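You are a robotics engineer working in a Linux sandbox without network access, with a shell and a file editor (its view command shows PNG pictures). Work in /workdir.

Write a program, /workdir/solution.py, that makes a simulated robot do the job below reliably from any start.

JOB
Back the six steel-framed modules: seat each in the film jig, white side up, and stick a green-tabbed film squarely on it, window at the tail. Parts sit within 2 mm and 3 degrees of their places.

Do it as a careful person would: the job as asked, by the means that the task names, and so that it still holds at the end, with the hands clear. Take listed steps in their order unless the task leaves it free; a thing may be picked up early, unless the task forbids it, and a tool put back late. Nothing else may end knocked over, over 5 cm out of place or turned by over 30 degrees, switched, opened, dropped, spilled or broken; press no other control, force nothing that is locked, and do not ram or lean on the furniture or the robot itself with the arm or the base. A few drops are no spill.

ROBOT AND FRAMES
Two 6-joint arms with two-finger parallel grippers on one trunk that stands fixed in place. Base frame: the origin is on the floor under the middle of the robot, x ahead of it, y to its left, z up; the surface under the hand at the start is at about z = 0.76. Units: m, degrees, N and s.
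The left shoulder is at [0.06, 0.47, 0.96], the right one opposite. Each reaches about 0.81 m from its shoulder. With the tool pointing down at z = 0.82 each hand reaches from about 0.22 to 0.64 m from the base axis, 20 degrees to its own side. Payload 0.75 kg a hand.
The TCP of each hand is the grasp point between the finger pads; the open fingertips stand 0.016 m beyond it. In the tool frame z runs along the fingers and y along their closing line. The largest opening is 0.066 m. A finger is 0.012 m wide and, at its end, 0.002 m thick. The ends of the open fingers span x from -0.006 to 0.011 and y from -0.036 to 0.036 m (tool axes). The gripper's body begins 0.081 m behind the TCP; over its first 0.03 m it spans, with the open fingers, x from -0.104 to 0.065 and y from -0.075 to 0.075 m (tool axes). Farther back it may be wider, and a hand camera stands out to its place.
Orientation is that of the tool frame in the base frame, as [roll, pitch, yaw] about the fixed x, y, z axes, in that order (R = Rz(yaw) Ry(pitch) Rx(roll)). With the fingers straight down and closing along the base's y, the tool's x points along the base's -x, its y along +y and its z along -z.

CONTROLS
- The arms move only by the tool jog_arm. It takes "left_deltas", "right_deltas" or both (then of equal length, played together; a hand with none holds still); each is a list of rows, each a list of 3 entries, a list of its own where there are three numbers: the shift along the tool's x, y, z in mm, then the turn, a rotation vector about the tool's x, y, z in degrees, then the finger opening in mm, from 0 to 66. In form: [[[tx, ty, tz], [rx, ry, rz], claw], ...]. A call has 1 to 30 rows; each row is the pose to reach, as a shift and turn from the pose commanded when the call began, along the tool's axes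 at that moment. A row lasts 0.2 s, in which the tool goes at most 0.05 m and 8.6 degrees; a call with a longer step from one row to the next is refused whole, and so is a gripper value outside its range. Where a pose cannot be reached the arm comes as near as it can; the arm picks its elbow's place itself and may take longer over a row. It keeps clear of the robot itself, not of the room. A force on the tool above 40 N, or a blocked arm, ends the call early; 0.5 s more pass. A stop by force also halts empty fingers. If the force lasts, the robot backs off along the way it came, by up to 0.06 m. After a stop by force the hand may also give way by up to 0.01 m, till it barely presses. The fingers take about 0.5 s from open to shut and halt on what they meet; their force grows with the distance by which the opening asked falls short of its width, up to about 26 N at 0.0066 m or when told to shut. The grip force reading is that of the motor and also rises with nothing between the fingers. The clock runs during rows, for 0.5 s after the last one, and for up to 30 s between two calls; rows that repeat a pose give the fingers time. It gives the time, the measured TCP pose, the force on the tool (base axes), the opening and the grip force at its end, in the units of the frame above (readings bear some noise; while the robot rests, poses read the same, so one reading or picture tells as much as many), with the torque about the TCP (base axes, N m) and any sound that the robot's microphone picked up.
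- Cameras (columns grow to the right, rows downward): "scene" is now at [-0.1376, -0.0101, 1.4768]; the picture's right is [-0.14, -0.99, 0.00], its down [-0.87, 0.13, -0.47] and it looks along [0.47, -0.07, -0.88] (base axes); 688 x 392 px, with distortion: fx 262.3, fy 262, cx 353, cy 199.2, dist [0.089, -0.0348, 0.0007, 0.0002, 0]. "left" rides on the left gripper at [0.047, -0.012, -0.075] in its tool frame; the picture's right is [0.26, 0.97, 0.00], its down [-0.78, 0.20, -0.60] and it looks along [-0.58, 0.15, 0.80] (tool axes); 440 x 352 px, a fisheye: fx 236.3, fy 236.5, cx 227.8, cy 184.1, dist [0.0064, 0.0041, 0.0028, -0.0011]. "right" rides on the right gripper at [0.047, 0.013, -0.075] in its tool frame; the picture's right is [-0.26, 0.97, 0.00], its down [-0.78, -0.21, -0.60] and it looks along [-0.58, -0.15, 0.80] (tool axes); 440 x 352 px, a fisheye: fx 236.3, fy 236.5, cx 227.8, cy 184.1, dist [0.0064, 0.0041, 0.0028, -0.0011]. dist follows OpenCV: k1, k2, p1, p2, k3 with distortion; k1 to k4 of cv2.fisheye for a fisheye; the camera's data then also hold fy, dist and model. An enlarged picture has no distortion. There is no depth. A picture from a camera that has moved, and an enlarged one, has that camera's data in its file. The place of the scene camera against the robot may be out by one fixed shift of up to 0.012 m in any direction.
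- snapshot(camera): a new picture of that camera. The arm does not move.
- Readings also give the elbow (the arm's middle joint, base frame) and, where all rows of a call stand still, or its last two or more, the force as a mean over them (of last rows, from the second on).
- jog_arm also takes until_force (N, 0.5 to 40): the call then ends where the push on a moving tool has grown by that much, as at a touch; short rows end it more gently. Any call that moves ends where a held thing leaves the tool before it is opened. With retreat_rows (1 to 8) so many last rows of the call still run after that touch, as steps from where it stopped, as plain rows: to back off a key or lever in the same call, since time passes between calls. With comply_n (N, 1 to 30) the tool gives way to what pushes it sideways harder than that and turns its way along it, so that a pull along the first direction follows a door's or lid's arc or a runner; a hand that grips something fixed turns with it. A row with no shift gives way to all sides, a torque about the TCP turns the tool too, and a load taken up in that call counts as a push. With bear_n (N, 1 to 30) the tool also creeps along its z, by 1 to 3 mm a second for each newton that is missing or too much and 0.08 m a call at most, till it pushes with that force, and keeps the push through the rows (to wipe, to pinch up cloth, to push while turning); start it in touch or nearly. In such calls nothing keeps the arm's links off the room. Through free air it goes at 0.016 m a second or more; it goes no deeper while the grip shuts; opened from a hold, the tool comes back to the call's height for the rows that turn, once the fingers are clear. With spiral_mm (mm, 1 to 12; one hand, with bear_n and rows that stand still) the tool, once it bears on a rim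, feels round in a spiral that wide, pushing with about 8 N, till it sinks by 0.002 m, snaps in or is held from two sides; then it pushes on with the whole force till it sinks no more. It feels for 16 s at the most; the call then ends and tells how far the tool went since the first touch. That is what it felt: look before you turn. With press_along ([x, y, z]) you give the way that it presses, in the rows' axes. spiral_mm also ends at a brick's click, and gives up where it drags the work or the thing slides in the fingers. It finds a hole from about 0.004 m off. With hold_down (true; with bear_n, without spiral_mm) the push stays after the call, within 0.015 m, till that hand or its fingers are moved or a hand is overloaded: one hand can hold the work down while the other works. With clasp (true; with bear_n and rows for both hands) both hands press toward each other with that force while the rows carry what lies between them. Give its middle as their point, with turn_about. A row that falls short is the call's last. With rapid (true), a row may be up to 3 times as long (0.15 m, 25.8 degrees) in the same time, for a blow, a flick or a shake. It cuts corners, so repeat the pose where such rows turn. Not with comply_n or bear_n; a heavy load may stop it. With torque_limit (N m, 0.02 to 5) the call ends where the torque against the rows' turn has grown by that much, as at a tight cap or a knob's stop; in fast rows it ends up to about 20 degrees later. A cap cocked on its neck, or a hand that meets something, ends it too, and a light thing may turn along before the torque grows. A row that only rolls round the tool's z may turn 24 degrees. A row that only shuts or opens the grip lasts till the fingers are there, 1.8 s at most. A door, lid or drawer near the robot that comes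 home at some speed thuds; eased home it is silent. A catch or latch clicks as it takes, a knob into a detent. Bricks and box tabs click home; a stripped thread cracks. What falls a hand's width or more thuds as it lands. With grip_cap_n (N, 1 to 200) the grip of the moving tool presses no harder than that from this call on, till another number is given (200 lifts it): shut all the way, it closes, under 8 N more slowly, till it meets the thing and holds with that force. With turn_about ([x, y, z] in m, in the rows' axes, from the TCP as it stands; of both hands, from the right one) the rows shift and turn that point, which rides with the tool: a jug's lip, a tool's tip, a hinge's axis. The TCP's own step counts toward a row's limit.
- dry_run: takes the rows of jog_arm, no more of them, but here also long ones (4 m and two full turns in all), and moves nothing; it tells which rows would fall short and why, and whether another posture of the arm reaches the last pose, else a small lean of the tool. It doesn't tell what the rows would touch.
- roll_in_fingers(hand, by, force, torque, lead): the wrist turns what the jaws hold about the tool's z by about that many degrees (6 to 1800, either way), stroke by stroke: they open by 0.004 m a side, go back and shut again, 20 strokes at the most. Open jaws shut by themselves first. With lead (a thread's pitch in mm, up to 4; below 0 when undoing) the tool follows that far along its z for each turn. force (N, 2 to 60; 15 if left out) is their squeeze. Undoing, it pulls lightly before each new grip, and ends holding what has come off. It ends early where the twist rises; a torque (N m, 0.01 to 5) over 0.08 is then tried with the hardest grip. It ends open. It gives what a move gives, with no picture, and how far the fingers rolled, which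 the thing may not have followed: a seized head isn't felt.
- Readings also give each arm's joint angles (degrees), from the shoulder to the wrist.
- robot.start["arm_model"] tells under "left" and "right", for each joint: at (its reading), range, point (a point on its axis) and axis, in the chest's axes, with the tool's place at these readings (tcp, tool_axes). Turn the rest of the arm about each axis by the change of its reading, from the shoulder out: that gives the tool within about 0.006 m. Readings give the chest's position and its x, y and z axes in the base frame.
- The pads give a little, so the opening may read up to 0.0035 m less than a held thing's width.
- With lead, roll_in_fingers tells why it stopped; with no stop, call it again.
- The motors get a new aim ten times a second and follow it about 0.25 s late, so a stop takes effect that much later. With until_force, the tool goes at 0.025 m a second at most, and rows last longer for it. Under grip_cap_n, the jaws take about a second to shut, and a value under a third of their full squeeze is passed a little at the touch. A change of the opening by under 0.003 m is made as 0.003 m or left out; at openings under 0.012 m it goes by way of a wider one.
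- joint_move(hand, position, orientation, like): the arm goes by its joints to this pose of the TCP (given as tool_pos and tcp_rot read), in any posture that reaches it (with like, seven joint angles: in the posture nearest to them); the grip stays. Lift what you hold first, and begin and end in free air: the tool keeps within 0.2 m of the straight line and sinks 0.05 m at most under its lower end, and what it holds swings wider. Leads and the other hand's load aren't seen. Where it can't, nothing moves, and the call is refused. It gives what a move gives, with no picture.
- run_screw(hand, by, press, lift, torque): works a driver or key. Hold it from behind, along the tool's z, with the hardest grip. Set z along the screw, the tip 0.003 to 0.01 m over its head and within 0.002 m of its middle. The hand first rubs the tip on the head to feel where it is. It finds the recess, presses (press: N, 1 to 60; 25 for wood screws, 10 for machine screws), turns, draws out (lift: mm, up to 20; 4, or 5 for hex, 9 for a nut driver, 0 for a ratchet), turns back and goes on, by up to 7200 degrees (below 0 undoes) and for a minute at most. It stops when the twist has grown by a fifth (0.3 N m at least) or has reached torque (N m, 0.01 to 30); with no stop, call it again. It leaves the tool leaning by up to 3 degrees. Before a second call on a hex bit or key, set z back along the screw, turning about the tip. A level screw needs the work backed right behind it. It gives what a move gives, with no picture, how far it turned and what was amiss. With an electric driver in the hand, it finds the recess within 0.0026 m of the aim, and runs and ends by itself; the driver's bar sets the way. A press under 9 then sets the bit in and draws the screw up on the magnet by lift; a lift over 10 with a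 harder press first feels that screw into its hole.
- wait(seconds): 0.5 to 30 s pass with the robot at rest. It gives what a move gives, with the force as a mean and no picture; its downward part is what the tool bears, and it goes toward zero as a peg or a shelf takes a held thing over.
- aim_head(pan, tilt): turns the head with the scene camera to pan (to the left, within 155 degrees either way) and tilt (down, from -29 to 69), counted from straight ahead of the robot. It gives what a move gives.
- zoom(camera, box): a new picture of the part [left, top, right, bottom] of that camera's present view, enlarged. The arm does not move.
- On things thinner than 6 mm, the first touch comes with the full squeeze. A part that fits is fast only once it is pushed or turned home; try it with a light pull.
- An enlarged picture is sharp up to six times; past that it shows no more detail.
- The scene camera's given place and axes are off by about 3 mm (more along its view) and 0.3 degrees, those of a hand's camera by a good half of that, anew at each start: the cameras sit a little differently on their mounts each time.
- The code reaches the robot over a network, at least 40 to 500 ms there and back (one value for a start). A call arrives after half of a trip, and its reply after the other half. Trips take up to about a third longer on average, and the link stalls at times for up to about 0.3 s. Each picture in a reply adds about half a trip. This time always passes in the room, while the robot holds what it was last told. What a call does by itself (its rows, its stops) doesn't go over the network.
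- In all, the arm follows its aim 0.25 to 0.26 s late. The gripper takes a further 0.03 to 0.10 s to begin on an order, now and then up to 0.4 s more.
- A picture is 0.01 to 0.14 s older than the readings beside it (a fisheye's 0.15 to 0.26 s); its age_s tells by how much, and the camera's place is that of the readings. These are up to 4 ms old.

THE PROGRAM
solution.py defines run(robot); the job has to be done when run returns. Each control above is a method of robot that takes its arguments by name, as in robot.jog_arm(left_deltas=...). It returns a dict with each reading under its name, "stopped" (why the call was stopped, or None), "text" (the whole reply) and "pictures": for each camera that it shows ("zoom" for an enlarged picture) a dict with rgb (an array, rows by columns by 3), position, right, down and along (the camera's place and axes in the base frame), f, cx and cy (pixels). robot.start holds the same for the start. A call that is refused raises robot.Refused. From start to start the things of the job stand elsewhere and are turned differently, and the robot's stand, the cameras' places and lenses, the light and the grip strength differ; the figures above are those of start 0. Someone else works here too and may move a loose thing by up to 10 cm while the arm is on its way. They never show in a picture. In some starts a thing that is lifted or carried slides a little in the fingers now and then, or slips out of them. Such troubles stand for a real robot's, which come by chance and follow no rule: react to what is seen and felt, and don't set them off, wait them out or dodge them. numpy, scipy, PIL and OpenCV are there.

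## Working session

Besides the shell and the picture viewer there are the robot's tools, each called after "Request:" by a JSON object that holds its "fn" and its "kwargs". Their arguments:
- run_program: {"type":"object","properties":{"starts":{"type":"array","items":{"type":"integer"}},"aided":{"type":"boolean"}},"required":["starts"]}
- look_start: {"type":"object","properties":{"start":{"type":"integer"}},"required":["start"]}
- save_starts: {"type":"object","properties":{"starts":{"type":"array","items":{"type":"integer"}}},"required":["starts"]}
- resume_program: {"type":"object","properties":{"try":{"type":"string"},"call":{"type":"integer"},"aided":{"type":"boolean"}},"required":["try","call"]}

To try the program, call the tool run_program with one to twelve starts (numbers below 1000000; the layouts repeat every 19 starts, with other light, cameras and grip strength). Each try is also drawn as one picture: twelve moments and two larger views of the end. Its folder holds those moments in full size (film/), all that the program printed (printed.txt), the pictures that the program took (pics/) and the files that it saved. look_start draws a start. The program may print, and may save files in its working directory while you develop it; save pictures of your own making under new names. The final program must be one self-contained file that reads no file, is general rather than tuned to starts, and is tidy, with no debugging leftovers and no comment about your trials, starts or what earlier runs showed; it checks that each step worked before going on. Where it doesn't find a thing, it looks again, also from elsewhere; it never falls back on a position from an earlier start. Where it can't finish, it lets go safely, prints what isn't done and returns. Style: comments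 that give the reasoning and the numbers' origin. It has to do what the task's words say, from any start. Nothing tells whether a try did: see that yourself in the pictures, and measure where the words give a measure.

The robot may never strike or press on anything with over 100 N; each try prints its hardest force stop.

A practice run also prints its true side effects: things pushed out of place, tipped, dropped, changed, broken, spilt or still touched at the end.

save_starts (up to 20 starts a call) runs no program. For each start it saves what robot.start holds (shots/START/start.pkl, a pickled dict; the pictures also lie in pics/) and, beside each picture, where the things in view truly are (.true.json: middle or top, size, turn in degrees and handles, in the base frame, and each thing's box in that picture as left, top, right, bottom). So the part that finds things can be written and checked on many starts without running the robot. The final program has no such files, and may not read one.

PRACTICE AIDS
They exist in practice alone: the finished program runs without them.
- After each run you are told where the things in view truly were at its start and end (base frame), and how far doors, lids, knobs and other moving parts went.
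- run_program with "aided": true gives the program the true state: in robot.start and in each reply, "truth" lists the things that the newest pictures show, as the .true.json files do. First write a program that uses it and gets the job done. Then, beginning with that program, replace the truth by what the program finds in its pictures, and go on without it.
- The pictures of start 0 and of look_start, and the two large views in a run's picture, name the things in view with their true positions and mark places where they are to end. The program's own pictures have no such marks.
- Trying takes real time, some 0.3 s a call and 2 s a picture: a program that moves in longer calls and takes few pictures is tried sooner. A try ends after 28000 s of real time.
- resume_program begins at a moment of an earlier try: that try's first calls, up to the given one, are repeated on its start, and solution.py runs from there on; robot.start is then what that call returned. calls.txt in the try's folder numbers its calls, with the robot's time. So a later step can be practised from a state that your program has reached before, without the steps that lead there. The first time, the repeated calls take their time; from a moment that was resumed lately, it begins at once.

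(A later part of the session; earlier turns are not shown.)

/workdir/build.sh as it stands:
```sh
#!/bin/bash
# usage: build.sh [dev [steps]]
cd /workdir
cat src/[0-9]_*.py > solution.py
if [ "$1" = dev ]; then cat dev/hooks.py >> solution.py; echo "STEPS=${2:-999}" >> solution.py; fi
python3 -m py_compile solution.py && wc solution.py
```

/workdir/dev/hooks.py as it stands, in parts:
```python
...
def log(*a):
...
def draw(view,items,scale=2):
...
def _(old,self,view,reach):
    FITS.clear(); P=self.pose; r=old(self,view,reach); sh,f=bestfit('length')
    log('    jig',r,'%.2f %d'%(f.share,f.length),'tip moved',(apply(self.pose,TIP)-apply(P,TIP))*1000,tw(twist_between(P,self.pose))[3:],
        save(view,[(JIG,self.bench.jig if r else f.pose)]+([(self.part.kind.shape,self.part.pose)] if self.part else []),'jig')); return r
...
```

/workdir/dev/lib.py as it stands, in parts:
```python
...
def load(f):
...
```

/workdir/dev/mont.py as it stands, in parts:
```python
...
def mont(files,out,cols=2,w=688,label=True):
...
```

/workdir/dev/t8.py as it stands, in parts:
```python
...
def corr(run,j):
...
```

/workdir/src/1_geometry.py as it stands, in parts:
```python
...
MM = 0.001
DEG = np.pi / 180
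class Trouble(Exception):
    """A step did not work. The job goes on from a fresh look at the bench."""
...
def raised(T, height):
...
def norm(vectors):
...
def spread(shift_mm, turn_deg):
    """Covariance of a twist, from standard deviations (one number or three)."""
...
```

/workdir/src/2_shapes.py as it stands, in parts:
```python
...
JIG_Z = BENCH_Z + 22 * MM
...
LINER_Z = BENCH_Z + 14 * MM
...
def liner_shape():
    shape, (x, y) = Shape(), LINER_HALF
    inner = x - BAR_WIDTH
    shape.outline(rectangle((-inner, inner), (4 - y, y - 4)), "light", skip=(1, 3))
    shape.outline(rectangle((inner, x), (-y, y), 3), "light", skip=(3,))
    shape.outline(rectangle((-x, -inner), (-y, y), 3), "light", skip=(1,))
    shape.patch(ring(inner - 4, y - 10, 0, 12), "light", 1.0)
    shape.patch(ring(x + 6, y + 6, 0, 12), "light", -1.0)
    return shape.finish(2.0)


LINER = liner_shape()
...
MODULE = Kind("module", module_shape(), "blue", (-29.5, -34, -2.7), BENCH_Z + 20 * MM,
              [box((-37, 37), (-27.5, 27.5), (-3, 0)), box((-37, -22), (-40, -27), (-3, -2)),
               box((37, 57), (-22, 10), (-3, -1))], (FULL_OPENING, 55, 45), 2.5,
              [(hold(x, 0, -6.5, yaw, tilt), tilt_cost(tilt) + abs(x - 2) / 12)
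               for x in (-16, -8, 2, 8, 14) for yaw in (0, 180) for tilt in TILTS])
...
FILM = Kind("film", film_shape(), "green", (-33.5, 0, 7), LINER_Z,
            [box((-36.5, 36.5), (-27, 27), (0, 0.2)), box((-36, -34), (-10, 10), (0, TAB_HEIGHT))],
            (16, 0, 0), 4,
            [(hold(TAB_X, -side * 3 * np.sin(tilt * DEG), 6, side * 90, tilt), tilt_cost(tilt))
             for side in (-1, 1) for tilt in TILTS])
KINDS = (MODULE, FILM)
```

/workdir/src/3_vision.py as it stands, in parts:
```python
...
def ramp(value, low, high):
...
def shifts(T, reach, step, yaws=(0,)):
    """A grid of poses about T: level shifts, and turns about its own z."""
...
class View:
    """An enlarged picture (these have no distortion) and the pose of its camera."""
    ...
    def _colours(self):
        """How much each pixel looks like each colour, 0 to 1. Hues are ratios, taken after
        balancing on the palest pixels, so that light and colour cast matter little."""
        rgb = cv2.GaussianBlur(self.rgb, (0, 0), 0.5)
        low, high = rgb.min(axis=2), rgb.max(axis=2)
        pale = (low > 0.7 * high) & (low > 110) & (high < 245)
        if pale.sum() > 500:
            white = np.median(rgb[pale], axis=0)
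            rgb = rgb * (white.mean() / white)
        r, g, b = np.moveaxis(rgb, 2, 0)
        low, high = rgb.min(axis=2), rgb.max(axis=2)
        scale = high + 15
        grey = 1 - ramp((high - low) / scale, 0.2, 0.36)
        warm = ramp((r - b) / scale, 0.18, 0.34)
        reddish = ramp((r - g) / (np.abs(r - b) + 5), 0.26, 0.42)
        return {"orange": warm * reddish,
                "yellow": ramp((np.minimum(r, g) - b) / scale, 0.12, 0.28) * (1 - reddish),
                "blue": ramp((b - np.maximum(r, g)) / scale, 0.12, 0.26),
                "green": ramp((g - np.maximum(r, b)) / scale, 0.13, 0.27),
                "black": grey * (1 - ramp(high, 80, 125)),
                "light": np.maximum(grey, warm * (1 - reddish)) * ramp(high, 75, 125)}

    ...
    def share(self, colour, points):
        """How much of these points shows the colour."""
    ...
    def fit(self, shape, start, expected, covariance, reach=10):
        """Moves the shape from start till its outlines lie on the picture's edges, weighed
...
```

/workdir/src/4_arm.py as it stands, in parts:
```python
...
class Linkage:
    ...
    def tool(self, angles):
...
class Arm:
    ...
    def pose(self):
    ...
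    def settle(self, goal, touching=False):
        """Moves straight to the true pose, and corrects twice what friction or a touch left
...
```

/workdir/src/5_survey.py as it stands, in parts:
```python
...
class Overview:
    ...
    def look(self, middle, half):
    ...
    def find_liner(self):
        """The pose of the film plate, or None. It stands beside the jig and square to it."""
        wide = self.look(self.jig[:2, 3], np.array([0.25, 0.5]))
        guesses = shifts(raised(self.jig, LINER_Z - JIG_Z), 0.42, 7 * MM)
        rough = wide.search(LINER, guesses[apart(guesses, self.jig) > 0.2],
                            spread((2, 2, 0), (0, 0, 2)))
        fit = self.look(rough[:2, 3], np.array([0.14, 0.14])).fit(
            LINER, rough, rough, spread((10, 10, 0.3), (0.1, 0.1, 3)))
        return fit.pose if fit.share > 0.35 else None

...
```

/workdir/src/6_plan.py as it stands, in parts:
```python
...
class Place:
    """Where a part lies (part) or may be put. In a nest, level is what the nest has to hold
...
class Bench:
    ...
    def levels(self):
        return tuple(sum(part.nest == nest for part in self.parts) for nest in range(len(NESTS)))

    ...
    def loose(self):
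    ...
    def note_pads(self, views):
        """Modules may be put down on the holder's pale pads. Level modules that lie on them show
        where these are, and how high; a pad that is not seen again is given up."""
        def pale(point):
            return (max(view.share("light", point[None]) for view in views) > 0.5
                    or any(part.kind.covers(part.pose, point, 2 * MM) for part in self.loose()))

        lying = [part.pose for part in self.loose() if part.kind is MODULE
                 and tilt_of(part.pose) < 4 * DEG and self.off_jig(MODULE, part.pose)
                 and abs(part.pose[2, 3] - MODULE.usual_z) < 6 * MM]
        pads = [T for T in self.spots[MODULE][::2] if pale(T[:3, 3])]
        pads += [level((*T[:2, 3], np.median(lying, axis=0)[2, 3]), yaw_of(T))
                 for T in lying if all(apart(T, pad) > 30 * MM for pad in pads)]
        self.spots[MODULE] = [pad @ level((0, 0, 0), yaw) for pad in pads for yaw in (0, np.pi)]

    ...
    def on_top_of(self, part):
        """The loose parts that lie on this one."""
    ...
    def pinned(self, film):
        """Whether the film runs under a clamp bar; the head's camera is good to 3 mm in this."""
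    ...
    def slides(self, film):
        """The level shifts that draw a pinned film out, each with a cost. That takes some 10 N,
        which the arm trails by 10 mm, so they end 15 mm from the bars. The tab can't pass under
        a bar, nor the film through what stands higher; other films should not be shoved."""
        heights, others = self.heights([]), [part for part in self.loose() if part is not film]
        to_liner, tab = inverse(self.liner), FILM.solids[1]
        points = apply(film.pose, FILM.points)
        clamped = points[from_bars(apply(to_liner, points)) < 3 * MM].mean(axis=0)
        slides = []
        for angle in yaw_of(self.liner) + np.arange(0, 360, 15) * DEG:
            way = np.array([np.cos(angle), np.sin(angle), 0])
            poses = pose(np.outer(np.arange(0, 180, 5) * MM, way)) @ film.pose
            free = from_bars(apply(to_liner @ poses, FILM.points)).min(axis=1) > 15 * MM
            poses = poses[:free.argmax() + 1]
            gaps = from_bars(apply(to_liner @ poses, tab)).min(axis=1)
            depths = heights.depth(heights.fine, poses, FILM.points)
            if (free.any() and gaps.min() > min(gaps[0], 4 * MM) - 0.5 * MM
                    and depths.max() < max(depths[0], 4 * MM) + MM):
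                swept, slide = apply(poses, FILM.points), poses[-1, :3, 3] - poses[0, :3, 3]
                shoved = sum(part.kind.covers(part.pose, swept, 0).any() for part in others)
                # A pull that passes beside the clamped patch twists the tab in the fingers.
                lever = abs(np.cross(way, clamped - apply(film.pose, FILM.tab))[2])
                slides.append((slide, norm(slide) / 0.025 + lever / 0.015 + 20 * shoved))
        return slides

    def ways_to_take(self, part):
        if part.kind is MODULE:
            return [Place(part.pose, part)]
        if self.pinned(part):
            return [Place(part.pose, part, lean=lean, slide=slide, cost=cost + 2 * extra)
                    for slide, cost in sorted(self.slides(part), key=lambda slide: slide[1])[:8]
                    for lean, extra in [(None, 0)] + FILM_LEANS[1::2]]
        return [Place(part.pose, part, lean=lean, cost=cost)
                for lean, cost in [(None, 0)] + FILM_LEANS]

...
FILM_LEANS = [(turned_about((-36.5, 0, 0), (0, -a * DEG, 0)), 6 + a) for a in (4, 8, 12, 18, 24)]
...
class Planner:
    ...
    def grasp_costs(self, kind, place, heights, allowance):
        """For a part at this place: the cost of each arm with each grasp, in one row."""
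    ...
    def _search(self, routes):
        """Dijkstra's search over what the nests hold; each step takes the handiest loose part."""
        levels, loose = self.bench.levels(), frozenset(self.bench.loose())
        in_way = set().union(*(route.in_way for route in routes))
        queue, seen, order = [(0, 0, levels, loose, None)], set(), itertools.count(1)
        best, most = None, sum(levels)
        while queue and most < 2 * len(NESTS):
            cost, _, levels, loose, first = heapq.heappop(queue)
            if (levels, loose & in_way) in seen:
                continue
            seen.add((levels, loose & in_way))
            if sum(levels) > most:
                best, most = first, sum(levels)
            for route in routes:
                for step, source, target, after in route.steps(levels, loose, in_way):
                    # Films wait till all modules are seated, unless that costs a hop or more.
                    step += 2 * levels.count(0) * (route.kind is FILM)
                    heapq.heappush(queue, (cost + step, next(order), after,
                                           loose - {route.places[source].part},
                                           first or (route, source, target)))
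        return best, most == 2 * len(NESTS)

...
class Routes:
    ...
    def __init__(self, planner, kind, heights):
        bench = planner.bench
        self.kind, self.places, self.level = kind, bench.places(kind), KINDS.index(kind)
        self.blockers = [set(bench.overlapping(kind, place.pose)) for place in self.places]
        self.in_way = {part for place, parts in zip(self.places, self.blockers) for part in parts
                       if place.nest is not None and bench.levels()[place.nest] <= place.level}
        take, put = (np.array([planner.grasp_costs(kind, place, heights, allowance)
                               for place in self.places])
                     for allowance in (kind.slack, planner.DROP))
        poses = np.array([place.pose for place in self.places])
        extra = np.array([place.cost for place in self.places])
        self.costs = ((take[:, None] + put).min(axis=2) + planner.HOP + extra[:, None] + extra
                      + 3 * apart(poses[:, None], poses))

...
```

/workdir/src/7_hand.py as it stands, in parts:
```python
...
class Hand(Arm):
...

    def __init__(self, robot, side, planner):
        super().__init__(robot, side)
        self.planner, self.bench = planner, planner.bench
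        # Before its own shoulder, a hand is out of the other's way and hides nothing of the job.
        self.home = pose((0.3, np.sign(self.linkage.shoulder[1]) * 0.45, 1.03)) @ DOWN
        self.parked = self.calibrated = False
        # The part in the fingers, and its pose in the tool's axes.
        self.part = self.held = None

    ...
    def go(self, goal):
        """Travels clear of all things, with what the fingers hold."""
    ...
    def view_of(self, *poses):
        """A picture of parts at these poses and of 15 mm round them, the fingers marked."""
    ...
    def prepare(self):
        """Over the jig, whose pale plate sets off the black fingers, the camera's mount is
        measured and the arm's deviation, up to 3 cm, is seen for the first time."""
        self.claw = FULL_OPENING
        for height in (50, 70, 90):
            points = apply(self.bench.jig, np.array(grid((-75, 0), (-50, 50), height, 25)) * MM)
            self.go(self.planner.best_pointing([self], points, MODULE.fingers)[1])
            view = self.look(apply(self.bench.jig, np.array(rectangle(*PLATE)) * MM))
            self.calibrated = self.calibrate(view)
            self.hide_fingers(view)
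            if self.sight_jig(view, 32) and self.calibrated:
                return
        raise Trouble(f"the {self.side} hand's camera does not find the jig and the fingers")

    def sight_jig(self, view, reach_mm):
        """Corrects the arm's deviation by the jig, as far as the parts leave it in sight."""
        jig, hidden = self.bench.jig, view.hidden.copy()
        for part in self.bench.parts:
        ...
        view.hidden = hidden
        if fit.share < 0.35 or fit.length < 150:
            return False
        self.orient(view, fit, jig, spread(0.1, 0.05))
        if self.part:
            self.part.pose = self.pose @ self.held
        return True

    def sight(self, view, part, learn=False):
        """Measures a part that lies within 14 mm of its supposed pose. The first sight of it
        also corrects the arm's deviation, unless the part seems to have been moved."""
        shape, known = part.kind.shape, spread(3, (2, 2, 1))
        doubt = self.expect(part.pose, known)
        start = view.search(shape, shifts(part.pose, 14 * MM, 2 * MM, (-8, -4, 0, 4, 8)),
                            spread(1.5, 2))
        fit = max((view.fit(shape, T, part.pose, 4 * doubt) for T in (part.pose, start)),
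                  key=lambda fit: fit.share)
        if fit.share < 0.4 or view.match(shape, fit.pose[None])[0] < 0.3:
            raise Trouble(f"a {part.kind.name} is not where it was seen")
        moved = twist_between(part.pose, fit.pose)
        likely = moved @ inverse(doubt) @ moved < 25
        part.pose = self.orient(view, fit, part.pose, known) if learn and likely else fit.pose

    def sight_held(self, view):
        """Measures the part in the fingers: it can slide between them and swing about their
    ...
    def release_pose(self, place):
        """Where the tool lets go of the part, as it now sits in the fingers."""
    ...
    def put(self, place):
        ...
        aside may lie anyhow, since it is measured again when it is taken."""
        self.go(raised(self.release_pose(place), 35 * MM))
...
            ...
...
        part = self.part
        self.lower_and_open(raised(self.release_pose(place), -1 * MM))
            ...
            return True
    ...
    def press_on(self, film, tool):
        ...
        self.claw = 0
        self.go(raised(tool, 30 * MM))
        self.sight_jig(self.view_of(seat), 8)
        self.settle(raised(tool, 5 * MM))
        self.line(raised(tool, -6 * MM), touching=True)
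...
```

```bash
cd /workdir; cat > dev/ed.py <<'E'
def sub(f,a,b,n=1):
    s=open(f).read(); assert s.count(a)>=1,(f,a); assert n!=1 or s.count(a)==1,(f,a,s.count(a)); open(f,'w').write(s.replace(a,b))
def between(f,a,b,new):
    s=open(f).read(); i=s.index(a); j=s.index(b,i); open(f,'w').write(s[:i]+new+s[j:])
E
python3 - <<'E'
import sys; sys.path.insert(0,'dev')
from ed import *
f='src/6_plan.py'
between(f,'    def ways_to_take','        for nest in range','''    def ways_to_take(self, part, handy):
        """Only a film that handy(part) finds hard to reach is taken with leaning fingers."""
        if part.kind is MODULE:
            return [Place(part.pose, part)]
        leans = [(None, 0)] + ([] if handy(part) else FILM_LEANS)
        return [Place(part.pose, part, lean=lean, slide=slide, cost=cost + extra)
                for slide, cost in (self.slides(part) if self.pinned(part) else [(None, 0)])
                for lean, extra in leans]

    def places(self, kind, handy):
        """Costs are in the units of a hop, which counts 10."""
        places = [place for part in self.loose() if part.kind is kind and not self.on_top_of(part)
                  for place in self.ways_to_take(part, handy)]
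        places += [Place(T) for T in self.spots[kind]]
''')
sub(f,"np.arange(0, 360, 15) * DEG:\n            way","np.arange(0, 360, 22.5) * DEG:\n            way")
sub(f,'''        bench = planner.bench
        self.kind, self.places, self.level = kind, bench.places(kind), KINDS.index(kind)
''','''        def handy(part):
            return planner.grasp_costs(kind, Place(part.pose), heights, kind.slack).min() < 4

        bench = planner.bench
        self.kind, self.places, self.level = kind, bench.places(kind, handy), KINDS.index(kind)
''')
sub(f,'''                    step += 2 * levels.count(0) * (route.kind is FILM)
''','''                    step += 2 * levels.count(0) * (route.kind is FILM)
                    # An awkward part waits too, as it gets easier when the others are gone.
                    step += 0 if first else route.places[source].cost
''')
E
time (python3 dev/t3.py 0,0 0 1 2 3 4 5 6 7 8 9 & python3 dev/t3.py 0,0 10 11 12 13 14 15 16 17 18; wait)
```

```text
10 12 12 hops 14 10s m>5L10x2 m>4L34x8 m>1L10x2 m1>0R10x2 m>1L10x2 m1>3R10x2 m>1L10x2 m>2L10x2 f>3R0 f>5R40r3 f>0R10 [-35,0 c1]f>4R27 [64,-26 c2]f>2R27 [49,-49 c5]f>1R10
0 12 12 hops 15 12s m>5L10x2 m>2L10x2 m2>4R10x2 m>1L10x2 m>2L10x2 m2>3R10x2 m>2L10x2 f>4R10 f>5R27 f>3R10 [28,-28 c6]f>1R10 m2>0R10x2 m>2L10x2 [73,30 c3]f>2R20 [56,-56 c3]f>0R20
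11 12 12 hops 12 8s m>5L0x2 m>4L10x2 m>3L40x14 m>2L10x2 m>1L10x2 m>0L10x2 f>3R27 f>5L27 f>4R45r2 f>2L45r2 [13,-32 c1]f>1R27 [-27,11 c1]f>0R10
1 12 12 hops 16 13s m>2L10x2 m2>3R10x2 m>2L10x2 m2>1R10x2 m>2L10x2 m2>4R10x2 m>5L20x8 m>2L10x2 m2>0R10x2 m>2L0x2 f>3R10 f>1R20 f>4R10 f>5R20 [17,17 c1]f>0R34 [-31,-31 c2]f>2R20
12 12 12 hops 18 9s m>1L27x8 m1>0R34x8 m>4~10L45x-8+9r1 m>2L0x2 m>sL10x2 m>1L34x8 m1>3R34x8 m>sL0x2 m>5L34x8 f>1bR27+2 f>5L34 m>sL10x2 m>1L34x8 f>2R45 f>4~8R45r3 f>0R0 [0,-60 c3]f>3R34 [55,-22 c2]f>1R10
2 12 12 hops 19 8s m>1~10L34x2 m1>0R20x8 m>2L20x8 m>5L45x2+6r2 m>sL10x2 m>1~10L34x2 m1>4R45x14+2r2 m>sL0x2 m>1~10L34x2 m1>3R27x8 f>1bR20+2 f>5L50r4 m>sL20x-8 m>1~10L34x2 f>4R45 f>3R27 f>2R27 f>1R10 f>0R0
13 12 12 hops 13 9s m>4L10x2 m>3L40x14 m>5L10x2 m>1L10x2 m>2L10x2 m>0L10x2 f>0R10 f>3R27 [-27,11 c1]f>1R27 [-55,22 c2]f>2L20 f>sR20 f>5L34 [0,-54 c2]f>4R45r2
3 12 12 hops 12 10s m>4L10x2 m>0L0x2 m>5L10x2 m>1L10x2 m>2L20x2 m>3L27x8 f>4R20 f>3R10 f>2R27 [21,-21 c1]f>1R20 [60,0 c3]f>5L27 [0,-114 c5]f>0R10
14 12 12 hops 13 10s m>5L10x2 m>0L-20x2 m>1L10x2 m>4L10x2 m4>3R10x2 m>2L20x2 m>4L10x2 f>4R10 f>0R20 f>5R27 [-41,-17 c2]f>3R10 [55,-22 c2]f>1R10 [0,-60 c2]f>2R20
4 12 12 hops 14 10s m>4L34x8 m>5L10x2 m>1L10x2 m1>3R10x2 m>1L0x2 m>2L10x2 [32,-13 c1]f>2R27 m1>0R10x2 m>1L0x2 f>3R20 f>1R10 f>5R40r3 f>4R27 [-32,-13 c1]f>0R10
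15 12 12 hops 14 10s m>4L34x8 m>5L10x2 m>1L10x2 m1>0R10x2 m>1L0x2 m1>3R10x2 m>1L10x2 m>2L10x2 f>1R10 f>5R45 f>4R27 f>2R27 f>0R10 [-22,-55 c2]f>3R10
5 12 12 hops 15 12s m>1L27x8 m>2L0x2 m2>4R27x8 m>2L10x2 m2>0R27x8 m>2L10x2 m>5L27x8 [23,9 c1]f>0R20 m2>3R27x8 m>2L0x2 f>1R10 f>4R20 f>5R27 f>3R20 f>2R20
16 12 12 hops 16 15s m>5L34x8 m>2L10x2 m2>1R10x2 m>2L10x2 m2>4R10x2 m>2L10x2 m2>3R10x2 m>2L10x2 f>3R10 f>5R20 [-54,0 c2]f>1R10 m2>0R10x2 m>2L0x2 [-23,-9 c1]f>2R10 [45,-45 c2]f>0R10 [-25,0 c4]f>4R10
6 12 12 hops 15 11s m>1L27x8 m>5L20x14 m>2L0x2 m2>4R27x8 m>2L10x2 m2>0R27x8 m>2L0x2 m2>3R27x8 m>2L0x2 f>4R20 f>1R10 f>0R10 f>5R27 [0,-25 c1]f>2R20 [-28,-28 c1]f>3R10
17 12 12 hops 13 10s m>5L10x2 m>0L34x8 m>1L10x2 m1>3R10x2 m>1L0x2 m>2L10x2 m>4L20x8 f>2R20 f>4R20 f>5R34 [-35,35 c2]f>3R10 [-50,-21 c2]f>0R20 [-60,-24 c5]f>1R0
7 12 12 hops 15 10s m>2L10x2 m>5L10x2 m>1L0x2 m>4L20x8 [-21,21 c1]f>2L20 m>0L-10x2 f>sR10 f>4L45 f>1R34 f>0R20 ~18[-70,-70 c29]f>sR10 m>sL0x2 m>3L40x8+1r3 f>5L40 f>3R34
18 12 12 hops 12 11s m>4L10x2 m>3L34x14 m>5L10x2 m>1L10x2 m>2L20x2 [18,-7 c0]f>1R20 m>0L10x2 f>5R45 f>0R10 f>4R27 [-19,-46 c2]f>3R0 [-15,-36 c2]f>2R27
8 12 12 hops 12 11s m>5L10x2 m>3L34x14r5 m>1L10x2 m>4L10x2 m>2L10x2 m>0L10x2 f>0R10 [-30,0 c1]f>5L40 [17,-17 c1]f>2R27 [-35,0 c1]f>3R10 [13,5 c1]f>1R10 [15,-36 c3]f>4R27
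9 12 12 hops 15 14s m>1L27x8 m>2L0x2 m2>4R27x8 m>2L10x2 m2>3R27x8 m>2L0x2 m>5L20x8 [18,7 c0]f>1R10 m2>0R27x8 m>2L0x2 f>4R20 f>5R27 f>3R10 [70,0 c3]f>2R20 [73,30 c3]f>0R20
real	1m50.007s
user	3m17.750s
sys	0m2.821s
```

```bash
cd /workdir; ./build.sh dev
```

```text
 1900 11249 94308 solution.py
```

Request:
{"fn": "run_program", "kwargs": {"starts": [3,0], "aided": true}}

```text
start 3: the program ran to its end; ended at 837 s after 682 calls; force stops 0; side effects: none; picture: runs/026_start3/film.png
truly, at the start (base frame, m): steel-framed module middle [0.295, 0.415, 0.779], turned -2.0 degrees; green-tabbed film middle [0.274, -0.124, 0.783], turned -169.0 degrees; steel-framed module middle [0.297, 0.331, 0.779], turned 0.0 degrees; green-tabbed film middle [0.287, -0.258, 0.784], turned -12.0 degrees; steel-framed module middle [0.3, 0.248, 0.779], turned 4.0 degrees; green-tabbed film middle [0.277, -0.345, 0.783], turned 175.0 degrees; steel-framed module middle [0.401, 0.43, 0.779], turned -178.0 degrees; green-tabbed film middle [0.412, -0.159, 0.784], turned 0.0 degrees; steel-framed module middle [0.404, 0.347, 0.779], turned 178.0 degrees; green-tabbed film middle [0.412, -0.222, 0.784], turned 0.0 degrees; steel-framed module middle [0.406, 0.263, 0.779], turned -179.0 degrees; green-tabbed film middle [0.4, -0.33, 0.782], turned 5.0 degrees; tweezer leaf middle [0.532, 0.072, 0.767], turned to 5.0 degrees (shut 5.0, open 0.0); plastic tweezers middle [0.532, 0.078, 0.762], turned 90.0 degrees; gel pick-up stick middle [0.532, 0.205, 0.822], turned 90.0 degrees; module holder middle [0.351, 0.339, 0.768], turned -88.0 degrees
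truly, at the end (base frame, m): steel-framed module middle [0.318, 0.132, 0.784], turned 0.0 degrees; green-tabbed film middle [0.413, 0.138, 0.795], turned 0.0 degrees; steel-framed module middle [0.318, 0.044, 0.784], turned 0.0 degrees; green-tabbed film middle [0.309, -0.039, 0.795], turned 0.0 degrees; steel-framed module middle [0.318, -0.044, 0.784], turned 0.0 degrees; green-tabbed film middle [0.308, 0.138, 0.795], turned 0.0 degrees; steel-framed module middle [0.424, -0.044, 0.784], turned 0.0 degrees; green-tabbed film middle [0.415, -0.037, 0.795], turned 0.0 degrees; steel-framed module middle [0.424, 0.132, 0.784], turned 0.0 degrees; green-tabbed film middle [0.308, 0.05, 0.795], turned 0.0 degrees; steel-framed module middle [0.424, 0.044, 0.784], turned 0.0 degrees; green-tabbed film middle [0.415, 0.049, 0.795], turned 0.0 degrees; module holder middle [0.351, 0.339, 0.768], turned -88.0 degrees; spent liner middle [0.425, 0.615, 0.76], its own corners [[0.463, 0.481, 0.76], [0.543, 0.689, 0.761], [0.386, 0.749, 0.761], [0.307, 0.542, 0.76]], 100% lying open; spent liner middle [0.409, 0.629, 0.761], its own corners [[0.408, 0.49, 0.763], [0.544, 0.665, 0.762], [0.41, 0.767, 0.77], [0.275, 0.592, 0.76]], 100% lying open; fresh backing film middle [0.516, 0.429, 0.761], turned 88.0 degrees
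truly, parts that move: tweezer leaf turns from 5 (shut) to 0 (open) degrees: 5 at the start, 5 to 5 on the way, 5 at the end
a film is held fast; looking again
the jig is not in sight; looking again
All six modules are seated and backed.

start 0: the program ran to its end; ended at 997 s after 704 calls; force stops 0; side effects: none; picture: runs/026_start0/film.png
truly, at the start (base frame, m): steel-framed module middle [0.344, 0.325, 0.779], turned -1.0 degrees; green-tabbed film middle [0.361, -0.214, 0.783], turned -136.0 degrees; steel-framed module middle [0.347, 0.241, 0.779], turned 0.0 degrees; green-tabbed film middle [0.374, -0.322, 0.784], turned 0.0 degrees; steel-framed module middle [0.351, 0.158, 0.779], turned 5.0 degrees; green-tabbed film middle [0.318, -0.408, 0.784], turned -146.0 degrees; steel-framed module middle [0.45, 0.342, 0.779], turned -177.0 degrees; green-tabbed film middle [0.462, -0.259, 0.784], turned 0.0 degrees; steel-framed module middle [0.453, 0.258, 0.779], turned 179.0 degrees; green-tabbed film middle [0.519, -0.352, 0.784], turned 118.0 degrees; steel-framed module middle [0.457, 0.174, 0.779], turned -178.0 degrees; green-tabbed film middle [0.463, -0.463, 0.777], turned -65.0 degrees; module holder middle [0.4, 0.25, 0.768], turned -88.0 degrees; gel pick-up stick middle [0.582, 0.105, 0.822], turned 90.0 degrees; tweezer leaf middle [0.582, -0.028, 0.767], turned to 5.0 degrees (shut 5.0, open 0.0); plastic tweezers middle [0.582, -0.022, 0.762], turned 90.0 degrees
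truly, at the end (base frame, m): steel-framed module middle [0.368, -0.144, 0.784], turned 0.0 degrees; green-tabbed film middle [0.358, -0.049, 0.795], turned 0.0 degrees; steel-framed module middle [0.474, -0.144, 0.784], turned 0.0 degrees; green-tabbed film middle [0.465, -0.049, 0.795], turned 0.0 degrees; steel-framed module middle [0.474, -0.056, 0.784], turned 0.0 degrees; green-tabbed film middle [0.359, 0.039, 0.795], turned 0.0 degrees; steel-framed module middle [0.368, 0.032, 0.784], turned 0.0 degrees; green-tabbed film middle [0.463, 0.037, 0.795], turned 0.0 degrees; steel-framed module middle [0.368, -0.056, 0.784], turned 0.0 degrees; green-tabbed film middle [0.357, -0.138, 0.795], turned 0.0 degrees; steel-framed module middle [0.475, 0.032, 0.784], turned 0.0 degrees; green-tabbed film middle [0.464, -0.137, 0.795], turned 0.0 degrees; spent liner middle [0.45, 0.541, 0.761], its own corners [[0.526, 0.424, 0.762], [0.542, 0.645, 0.763], [0.374, 0.657, 0.76], [0.358, 0.436, 0.765]], 100% lying open; spent liner middle [0.459, 0.529, 0.761], its own corners [[0.458, 0.389, 0.763], [0.594, 0.565, 0.762], [0.461, 0.667, 0.77], [0.325, 0.492, 0.76]], 100% lying open; spent liner middle [0.475, 0.515, 0.76], its own corners [[0.514, 0.381, 0.76], [0.593, 0.588, 0.761], [0.436, 0.649, 0.761], [0.357, 0.441, 0.76]], 100% lying open; module holder middle [0.4, 0.25, 0.768], turned -88.0 degrees
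truly, parts that move: tweezer leaf turns from 5 (shut) to 0 (open) degrees: 5 at the start, 5 to 5 on the way, 5 at the end
All six modules are seated and backed.
```

```bash
cd /workdir; for r in 026_start3 026_start0; do echo $r; grep -E " pick|press|TROUBLE|STOP|CHECK|SURVEY|REACH|END|GIVEN|LINER" runs/$r/log.txt | cut -c1-120 | grep -v -E "CHECK True|press|pick (left|right) module"; grep "CHECK True" runs/$r/log.txt | sed 's/.*\[//; s/\]//' | python3 -c "
import sys,numpy as np; a=np.loadtxt(sys.stdin); print('check mean',a.mean(0).round(1),'max',np.abs(a).max(0))"; done
```

```text
026_start3
   3.6 LINER True 0.68 [   7.5 -266.4   -7.8    0.    -0.2    0. ]
   3.6 SURVEY 12 (0, 0, 0, 0, 0, 0) spots [12, 48] cpu 3.6 jig [353.7  57.7 782.    0.    0.    0. ] tall [array([ 638.4
 304.2  pick right film [ 404.9 -151.   775.1   -0.    -0.     0.2] tilt 10 x -35  
 351.9  pick right film [ 405.8 -214.5  773.6   -0.     0.3    0. ] tilt 10 x -35  
 424.9  pick right film [ 392.4 -317.5  774.7   25.2   -2.4    5.1] tilt 20 x -35  
 498.0  pick right film [ 269.5 -336.7  775.1   -1.     0.8  174.8] tilt 27 x -35 slide [ 17.7 -17.7] 
 570.1  pick left film [ 266.8 -116.1  774.8    0.2    0.7 -168.6] tilt 27 x -35 slide [60.  0.] 
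 602.1 TROUBLE <run_path>.Trouble: a film is held fast
 615.1 SURVEY 12 (1, 2, 2, 2, 2, 1) spots [12, 48] cpu 1.3 jig [353.7  57.7 782.    0.    0.    0. ] tall [array([ 638.4
 615.1  pick right film [ 322.  -117.2  773.9   -0.3    0.4 -168.6] tilt 40 x -35  
 649.3 TROUBLE <run_path>.Trouble: the jig is not in sight
 672.9 SURVEY 12 (1, 2, 2, 2, 2, 1) spots [12, 48] cpu 1.3 jig [353.7  57.7 782.    0.    0.    0. ] tall [array([ 638.4
 672.9  pick left film [ 405.8 -148.6  774.6    0.4    0.4    0.3] tilt 40 x -35  
 736.6  pick right film [ 279.7 -250.1  775.2    0.5   -0.1  -11.8] tilt 27 x -35 slide [   0.1 -105. ] 
 780.8   CHECK False [-0.9  0.5  4.   2.4 -3.7  0.7]
 780.8  pick right film [299.8 -29.8 789.    2.4  -3.7   0.6] tilt 10 x -35  
 836.3 SURVEY 12 (2, 2, 2, 2, 2, 2) spots [8, 48] cpu 0.5 jig [353.7  57.7 782.    0.    0.    0. ] tall [array([ 638.4,
 836.3 END cpu 37
check mean [ 0.3 -0.1  0.6  0.2 -0.   0. ] max [1.1 0.9 1.3 1.1 0.8 0.5]
026_start0
   3.7 LINER True 0.72 [   7.5 -273.9   -7.8    0.    -0.2    0. ]
   3.7 SURVEY 12 (0, 0, 0, 0, 0, 0) spots [12, 48] cpu 3.6 jig [414. -56. 782.   0.   0.   0.] tall [array([ 700.7, -481
 428.9  pick right film [ 466.4 -265.4  773.3   -0.3    0.3    0. ] tilt 27 x -35  
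 511.9  pick right film [ 377.5 -328.2  774.5    0.     0.2    0. ] tilt 20 x -35  
 567.0  pick right film [ 461.8 -463.9  773.6    3.7    9.3  -65. ] tilt 10 x -35  
 623.8  pick right film [ 364.7 -220.8  773.5    3.4   -2.8 -135.7] tilt 10 x -35 slide [ 27.7 -11.4] 
 808.7  pick right film [ 322.5 -415.2  773.6    0.4   -0.4 -146. ] tilt 20 x -35 slide [69.3 28.8] 
 906.5  pick right film [ 523.4 -358.6  774.2   -1.    -0.2  118.1] tilt 20 x -35 slide [ 56.6 -56.5] 
 995.6 SURVEY 12 (2, 2, 2, 2, 2, 2) spots [6, 48] cpu 0.5 jig [414. -56. 782.   0.   0.   0.] tall [array([ 700.7, -481.
 995.6 END cpu 35
check mean [-0.   0.3  0.4 -0.1  0.1 -0. ] max [1.1 0.8 0.8 0.7 0.8 0.5]
```

View /workdir/runs/026_start0/film.png

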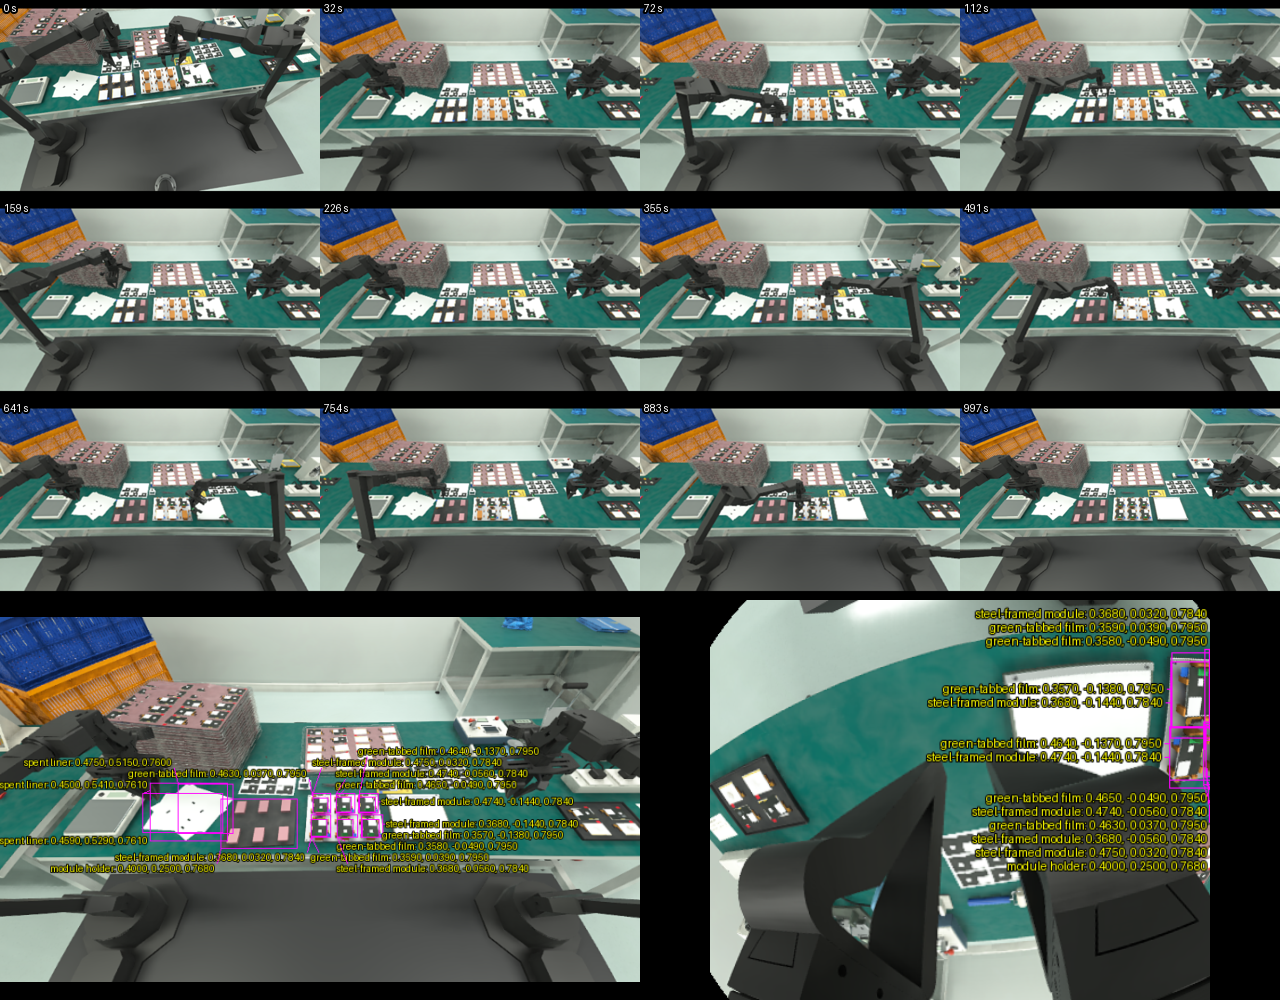

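```bash
cd /workdir; awk '$1>=592 && $1<=603 || $1>=636 && $1<=650' runs/026_start3/log.txt | cut -c1-140; head -16 runs/026_start3/calls.txt | tail -12 | tr '\n' ';'; ls runs/026_start3/pics | grep png | tail -8 | tr '\n' ' '; python3 - <<'E'
import sys; sys.path.insert(0,'/workdir/dev')
from t8 import *
ims=[]
for run,j in(('026_start3',(.354,.058)),('026_start0',(.414,-.056))):
    J,C=corr(run,j); v=View(load(f'runs/{run}/pics/008_zoom')); v.camera=C@v.camera
    T=J@pose((.008,-.272,LINER_Z-JIG_Z)); f=v.fit(LINER,T,T,spread((10,10,.3),(.1,.1,3))); print(f.share,(f.pose-J)[:3,3]*1000)
    ims.append(draw(v,[(LINER,T)])[:,250:-250])
mont(ims,'v/a.png',2,640)
E
```

```text
 593.0       line T [-5.  -2.  -0.8] turn 0.7 F [ 2.3 -6.8 -3. ]
 594.9       line T [-1.4  3.1 -9.8] turn 0.7 F [  8.4 -14.5 -12. ]
 596.4       line T [0.1 1.2 0.7] turn 0.3 F [-2.   4.7  3.2]
 598.3       grip 16 16.0 0.1 F [-3.1  5.5  3.2]
 600.2       line T [ 0.7  0.4 -0.4] turn 0.3 F [ 5.6 -8.7 -6.1]
 602.1       line   [1.2 0.4 2.2] turn 0.7 F [  6.7 -13.9  -5.4]
 602.1 TROUBLE <run_path>.Trouble: a film is held fast
 649.3       travel right [ 371.9  134.2  838.8 -179.9  -39.6   89.9] [ 0.6 -1.3 -2. ] q [ 57.6  23.7  41.3  27.9  40.4 127. ]
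 649.3     held 0.91 584 m0.32 w 0.0 31.6 slip [ 0.1 -0.1  0.2  0.1  0.5  0.1] 
 649.3     jig False 0.38 90 tip moved [0. 0. 0.] [-0. -0. -0.] o092
 649.3 TROUBLE <run_path>.Trouble: the jig is not in sight
5 5.0 s zoom;6 5.5 s zoom;7 5.8 s zoom;8 6.2 s zoom;9 6.4 s zoom;10 6.7 s zoom;11 7.1 s zoom;12 8.6 s zoom;13 10.5 s dry_run;14 16.8 s jog_arm;15 16.9 s zoom;16 17.2 s dry_run;695_zoom.png 698_zoom.png 703_zoom.png 712_zoom.png 715_zoom.png 727_zoom.png 733_zoom.png 734_zoom.png 0.6604324282256524 [   7.58 -273.79   -7.79]
0.6529956135236952 [   8.01 -273.83   -7.94]
```

View /workdir/v/a.png

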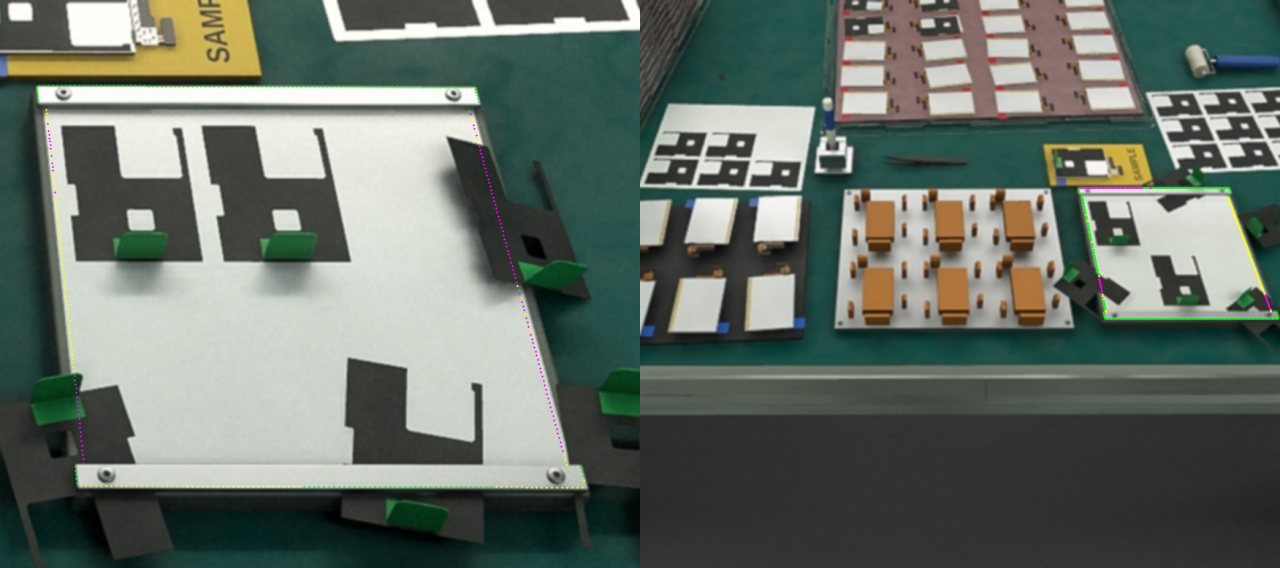

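```bash
cd /workdir; for r in 026_start3 026_start0; do awk '/ pick /{p=$3" "$4} /grip (0|45) /{g=1; s=""; next} g&&/line T/{s=s" |"substr($0,index($0,"[")); next} g&&!/line T/{print p, s; g=0}' runs/$r/log.txt | sed 's/turn [0-9.]* //g; s/  */ /g' | cut -c1-200; done; cp runs/026_start3/o092_jig.jpg v/a.jpg
```

```text
left module |[-1.8 0.8 -2.9] F [ 2.5 -0.8 -7.1]
left module |[-0.2 -0. 0.2] F [ 3.2 -2.9 -6.8]
left module |[ 0.5 -0.1 -1.1] F [ 6.5 -1.6 -5.8]
left module |[-0.3 0.8 -1.1] F [ 0.8 -1.1 -7.1]
left module |[-0.3 -0.3 -0.6] F [ 1.4 -1.9 -6.9]
left module |[-0.5 0.7 -0.3] F [ 3.1 0.5 -5.3]
right film |[-0.5 -0.4 -0.1] F [ 4.6 3.7 -5.6]
right film |[ 1.1 -0.5 0.6] F [ 4.4 2.9 -6. ]
right film |[ 1.9 -0.1 0.1] F [ 4.7 -0.3 -7.7]
right film |[ 0.9 -0. -0.9] F [ 0.6 1.6 -1.1] |[-0.5 -0.4 -2.3] F [ 1.2 0.6 -6.7]
left film |[-7.5 -3. -0.1] F [-8.9 13.6 2.7] |[-6. -2.8 0.2] F [ 3.9 -10.6 -2.7] |[-5. -2. -0.8] F [ 2.3 -6.8 -3. ] |[-1.4 3.1 -9.8] F [ 8.4 -14.5 -12. ] |[0.1 1.2 0.7] F [-2. 4.7 3.2]
right film |[-0. 0.4 -3.1] F [ 8.7 14.3 -4.7]
left film |[ 0.6 -0.6 1.7] F [ 9.9 -16. -6.1]
right film |[ 0.2 0.8 -0.5] F [ 4. 5.6 -4.8] |[-0.9 0.2 -0.9] F [ 2.1 1.9 -6.5]
right film |[-0.5 -1.1 -3.2] F [ 2.6 6.3 -5.8]
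left module |[0.7 0.5 0. ] F [ 2. -3.9 -5.2]
left module |[-0.1 -0.1 -2.4] F [ 8.3 -5.2 -6. ]
right module |[ 0. 0.9 -0.9] F [ 5.7 9.6 -4.3]
left module |[-0.9 0.1 -2.7] F [ 5. -2.2 -5.4]
left module |[ 0.7 -0.7 -0.2] F [ 2.3 -3.4 -4.6]
right module |[ 0.3 0.7 -1.7] F [ 7.5 14.2 -4.5]
left module |[ 1.2 -0.7 0.6] F [ 4.3 -3.1 -5.4]
right film |[ 0.3 -0.6 -0.6] F [ 2.9 1.6 -5.9]
right film |[1.7 0. 0.5] F [ 3.4 1.1 -5.8]
right film |[-1.1 -0.3 -1.3] F [ 2.6 0.7 -4.4]
right film |[-2.2 2.9 1. ] F [-7.2 -3.8 5.1] |[-0.8 1.3 0.7] F [-2.5 -1. 2.8] |[ 0.3 -0.4 1. ] F [-1.8 -0.7 -1.1] |[ 0.6 0.8 -0.1] F [ 5.5 3.8 -4.7]
right module |[-0.2 0.6 -1. ] F [ 4.8 10.2 -5.3]
left module |[-0.4 0.1 -2. ] F [ 4.9 -1. -4.5]
right film |[-1. -0.6 -0.3] F [-7.9 -3.5 1.6] |[-0.4 0.7 -0. ] F [ 2. 0.6 -6.6]
right film |[-0.8 0.3 -0. ] F [-7.6 0.5 3.2] |[ 0.4 -0.4 0.8] F [ 6.6 0. -5.6]
```

View /workdir/v/a.jpg

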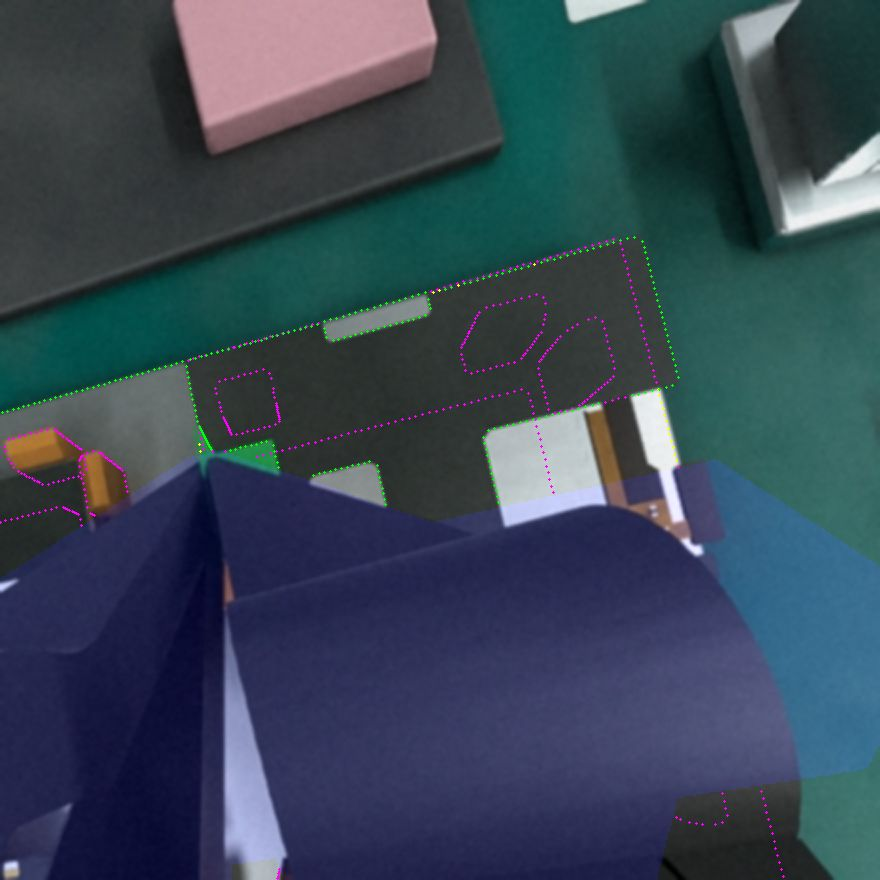

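```bash
cd /workdir; python3 - <<'E'
import sys; sys.path.insert(0,'dev')
from ed import *
sub('src/2_shapes.py','(4 - y, y - 4)','(2.5 - y, y - 2.5)')
f='src/5_survey.py'
between(f,'        fit = self.look(rough[:2, 3]','        return fit.pose if','''        view = self.look(rough[:2, 3], np.array([0.14, 0.14]))
        fit = max((view.fit(LINER, T, rough, spread((10, 10, 0.3), (0.1, 0.1, 3)), 7)
                   for T in shifts(rough, 4 * MM, 4 * MM)), key=lambda fit: fit.share)
''')
sub('src/3_vision.py','''                "blue": ramp(''','''                "pink": ramp((r - g) / scale, 0.06, 0.16),
                "blue": ramp(''')
f='src/6_plan.py'
sub(f,"holder's pale pads","holder's pink pads")
sub(f,"def pale(point)","def seen(point)"); sub(f,'view.share("light", point[None])','view.share("pink", point[None])'); sub(f,"if pale(T[:3, 3])","if seen(T[:3, 3])")
f='src/7_hand.py'
sub(f,'''            if self.sight_jig(view, 32) and self.calibrated:''','''            if self.sight_jig(view, 32) > self.ENOUGH and self.calibrated:''')
sub(f,'''    def __init__(self, robot, side, planner):''','''    # So many pixels of the jig's outline, four posts or so, fix the hand's place on their own.
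    ENOUGH = 300

    def __init__(self, robot, side, planner):''')
sub(f,'''as far as the parts leave it in sight."""''','''as far as the parts leave it in sight.
        Gives the length of outline that was used."""''')
sub(f,'''        if fit.share < 0.35 or fit.length < 150:
            return False
''','''        # A short piece of outline may fit in a wrong place; it counts only if it fits well.
        if fit.share < 0.35 or (fit.length < self.ENOUGH and (fit.share < 0.6 or fit.length < 60)):
            return 0
''')
sub(f,'''            self.part.pose = self.pose @ self.held
        return True
''','''            self.part.pose = self.pose @ self.held
        return fit.length

    def sight_nest(self, seat, tool):
        """Goes to this pose over a seat, with the deviation there known. At the jig's far rim
        the camera looks mostly past it, so the hand then backs off till the nest is in sight."""
        back = -tool[:3, 0] * (1, 1, 0) / norm(tool[:2, 0])
        for away in (0, 45 * MM, 90 * MM):
            self.go(pose(away * back) @ tool)
            view = self.view_of(seat, pose(away * back) @ seat)
            if self.part:
                self.sight_held(view)
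            if self.sight_jig(view, 10) > self.ENOUGH:
                break
        else:
            raise Trouble("the jig is not in sight")
        if away:
            self.go(tool)
''')
between(f,'        self.go(raised(self.release_pose(place), 35','        part = self.part','''        over = raised(self.release_pose(place), 35 * MM)
        if place.nest is None:
            self.go(over)
        else:
            self.sight_nest(place.pose, over)
        # From 13 mm up a part is still 6 mm over the posts, whose lead-ins take 2.5 mm of error.
        self.settle(raised(self.release_pose(place), 13 * MM))
        view = self.view_of(place.pose, self.pose @ self.held)
        self.sight_held(view)
        self.sight_jig(view, 4)
        self.settle(raised(self.release_pose(place), 13 * MM))
''')
sub(f,'''        self.go(raised(tool, 30 * MM))
        self.sight_jig(self.view_of(seat), 8)
''','''        self.sight_nest(seat, raised(tool, 30 * MM))
''')
sub('dev/hooks.py',"log('    jig',r,","log('    jig',r>0,")
E
./build.sh dev
```

```text
 1925 11417 95483 solution.py
```

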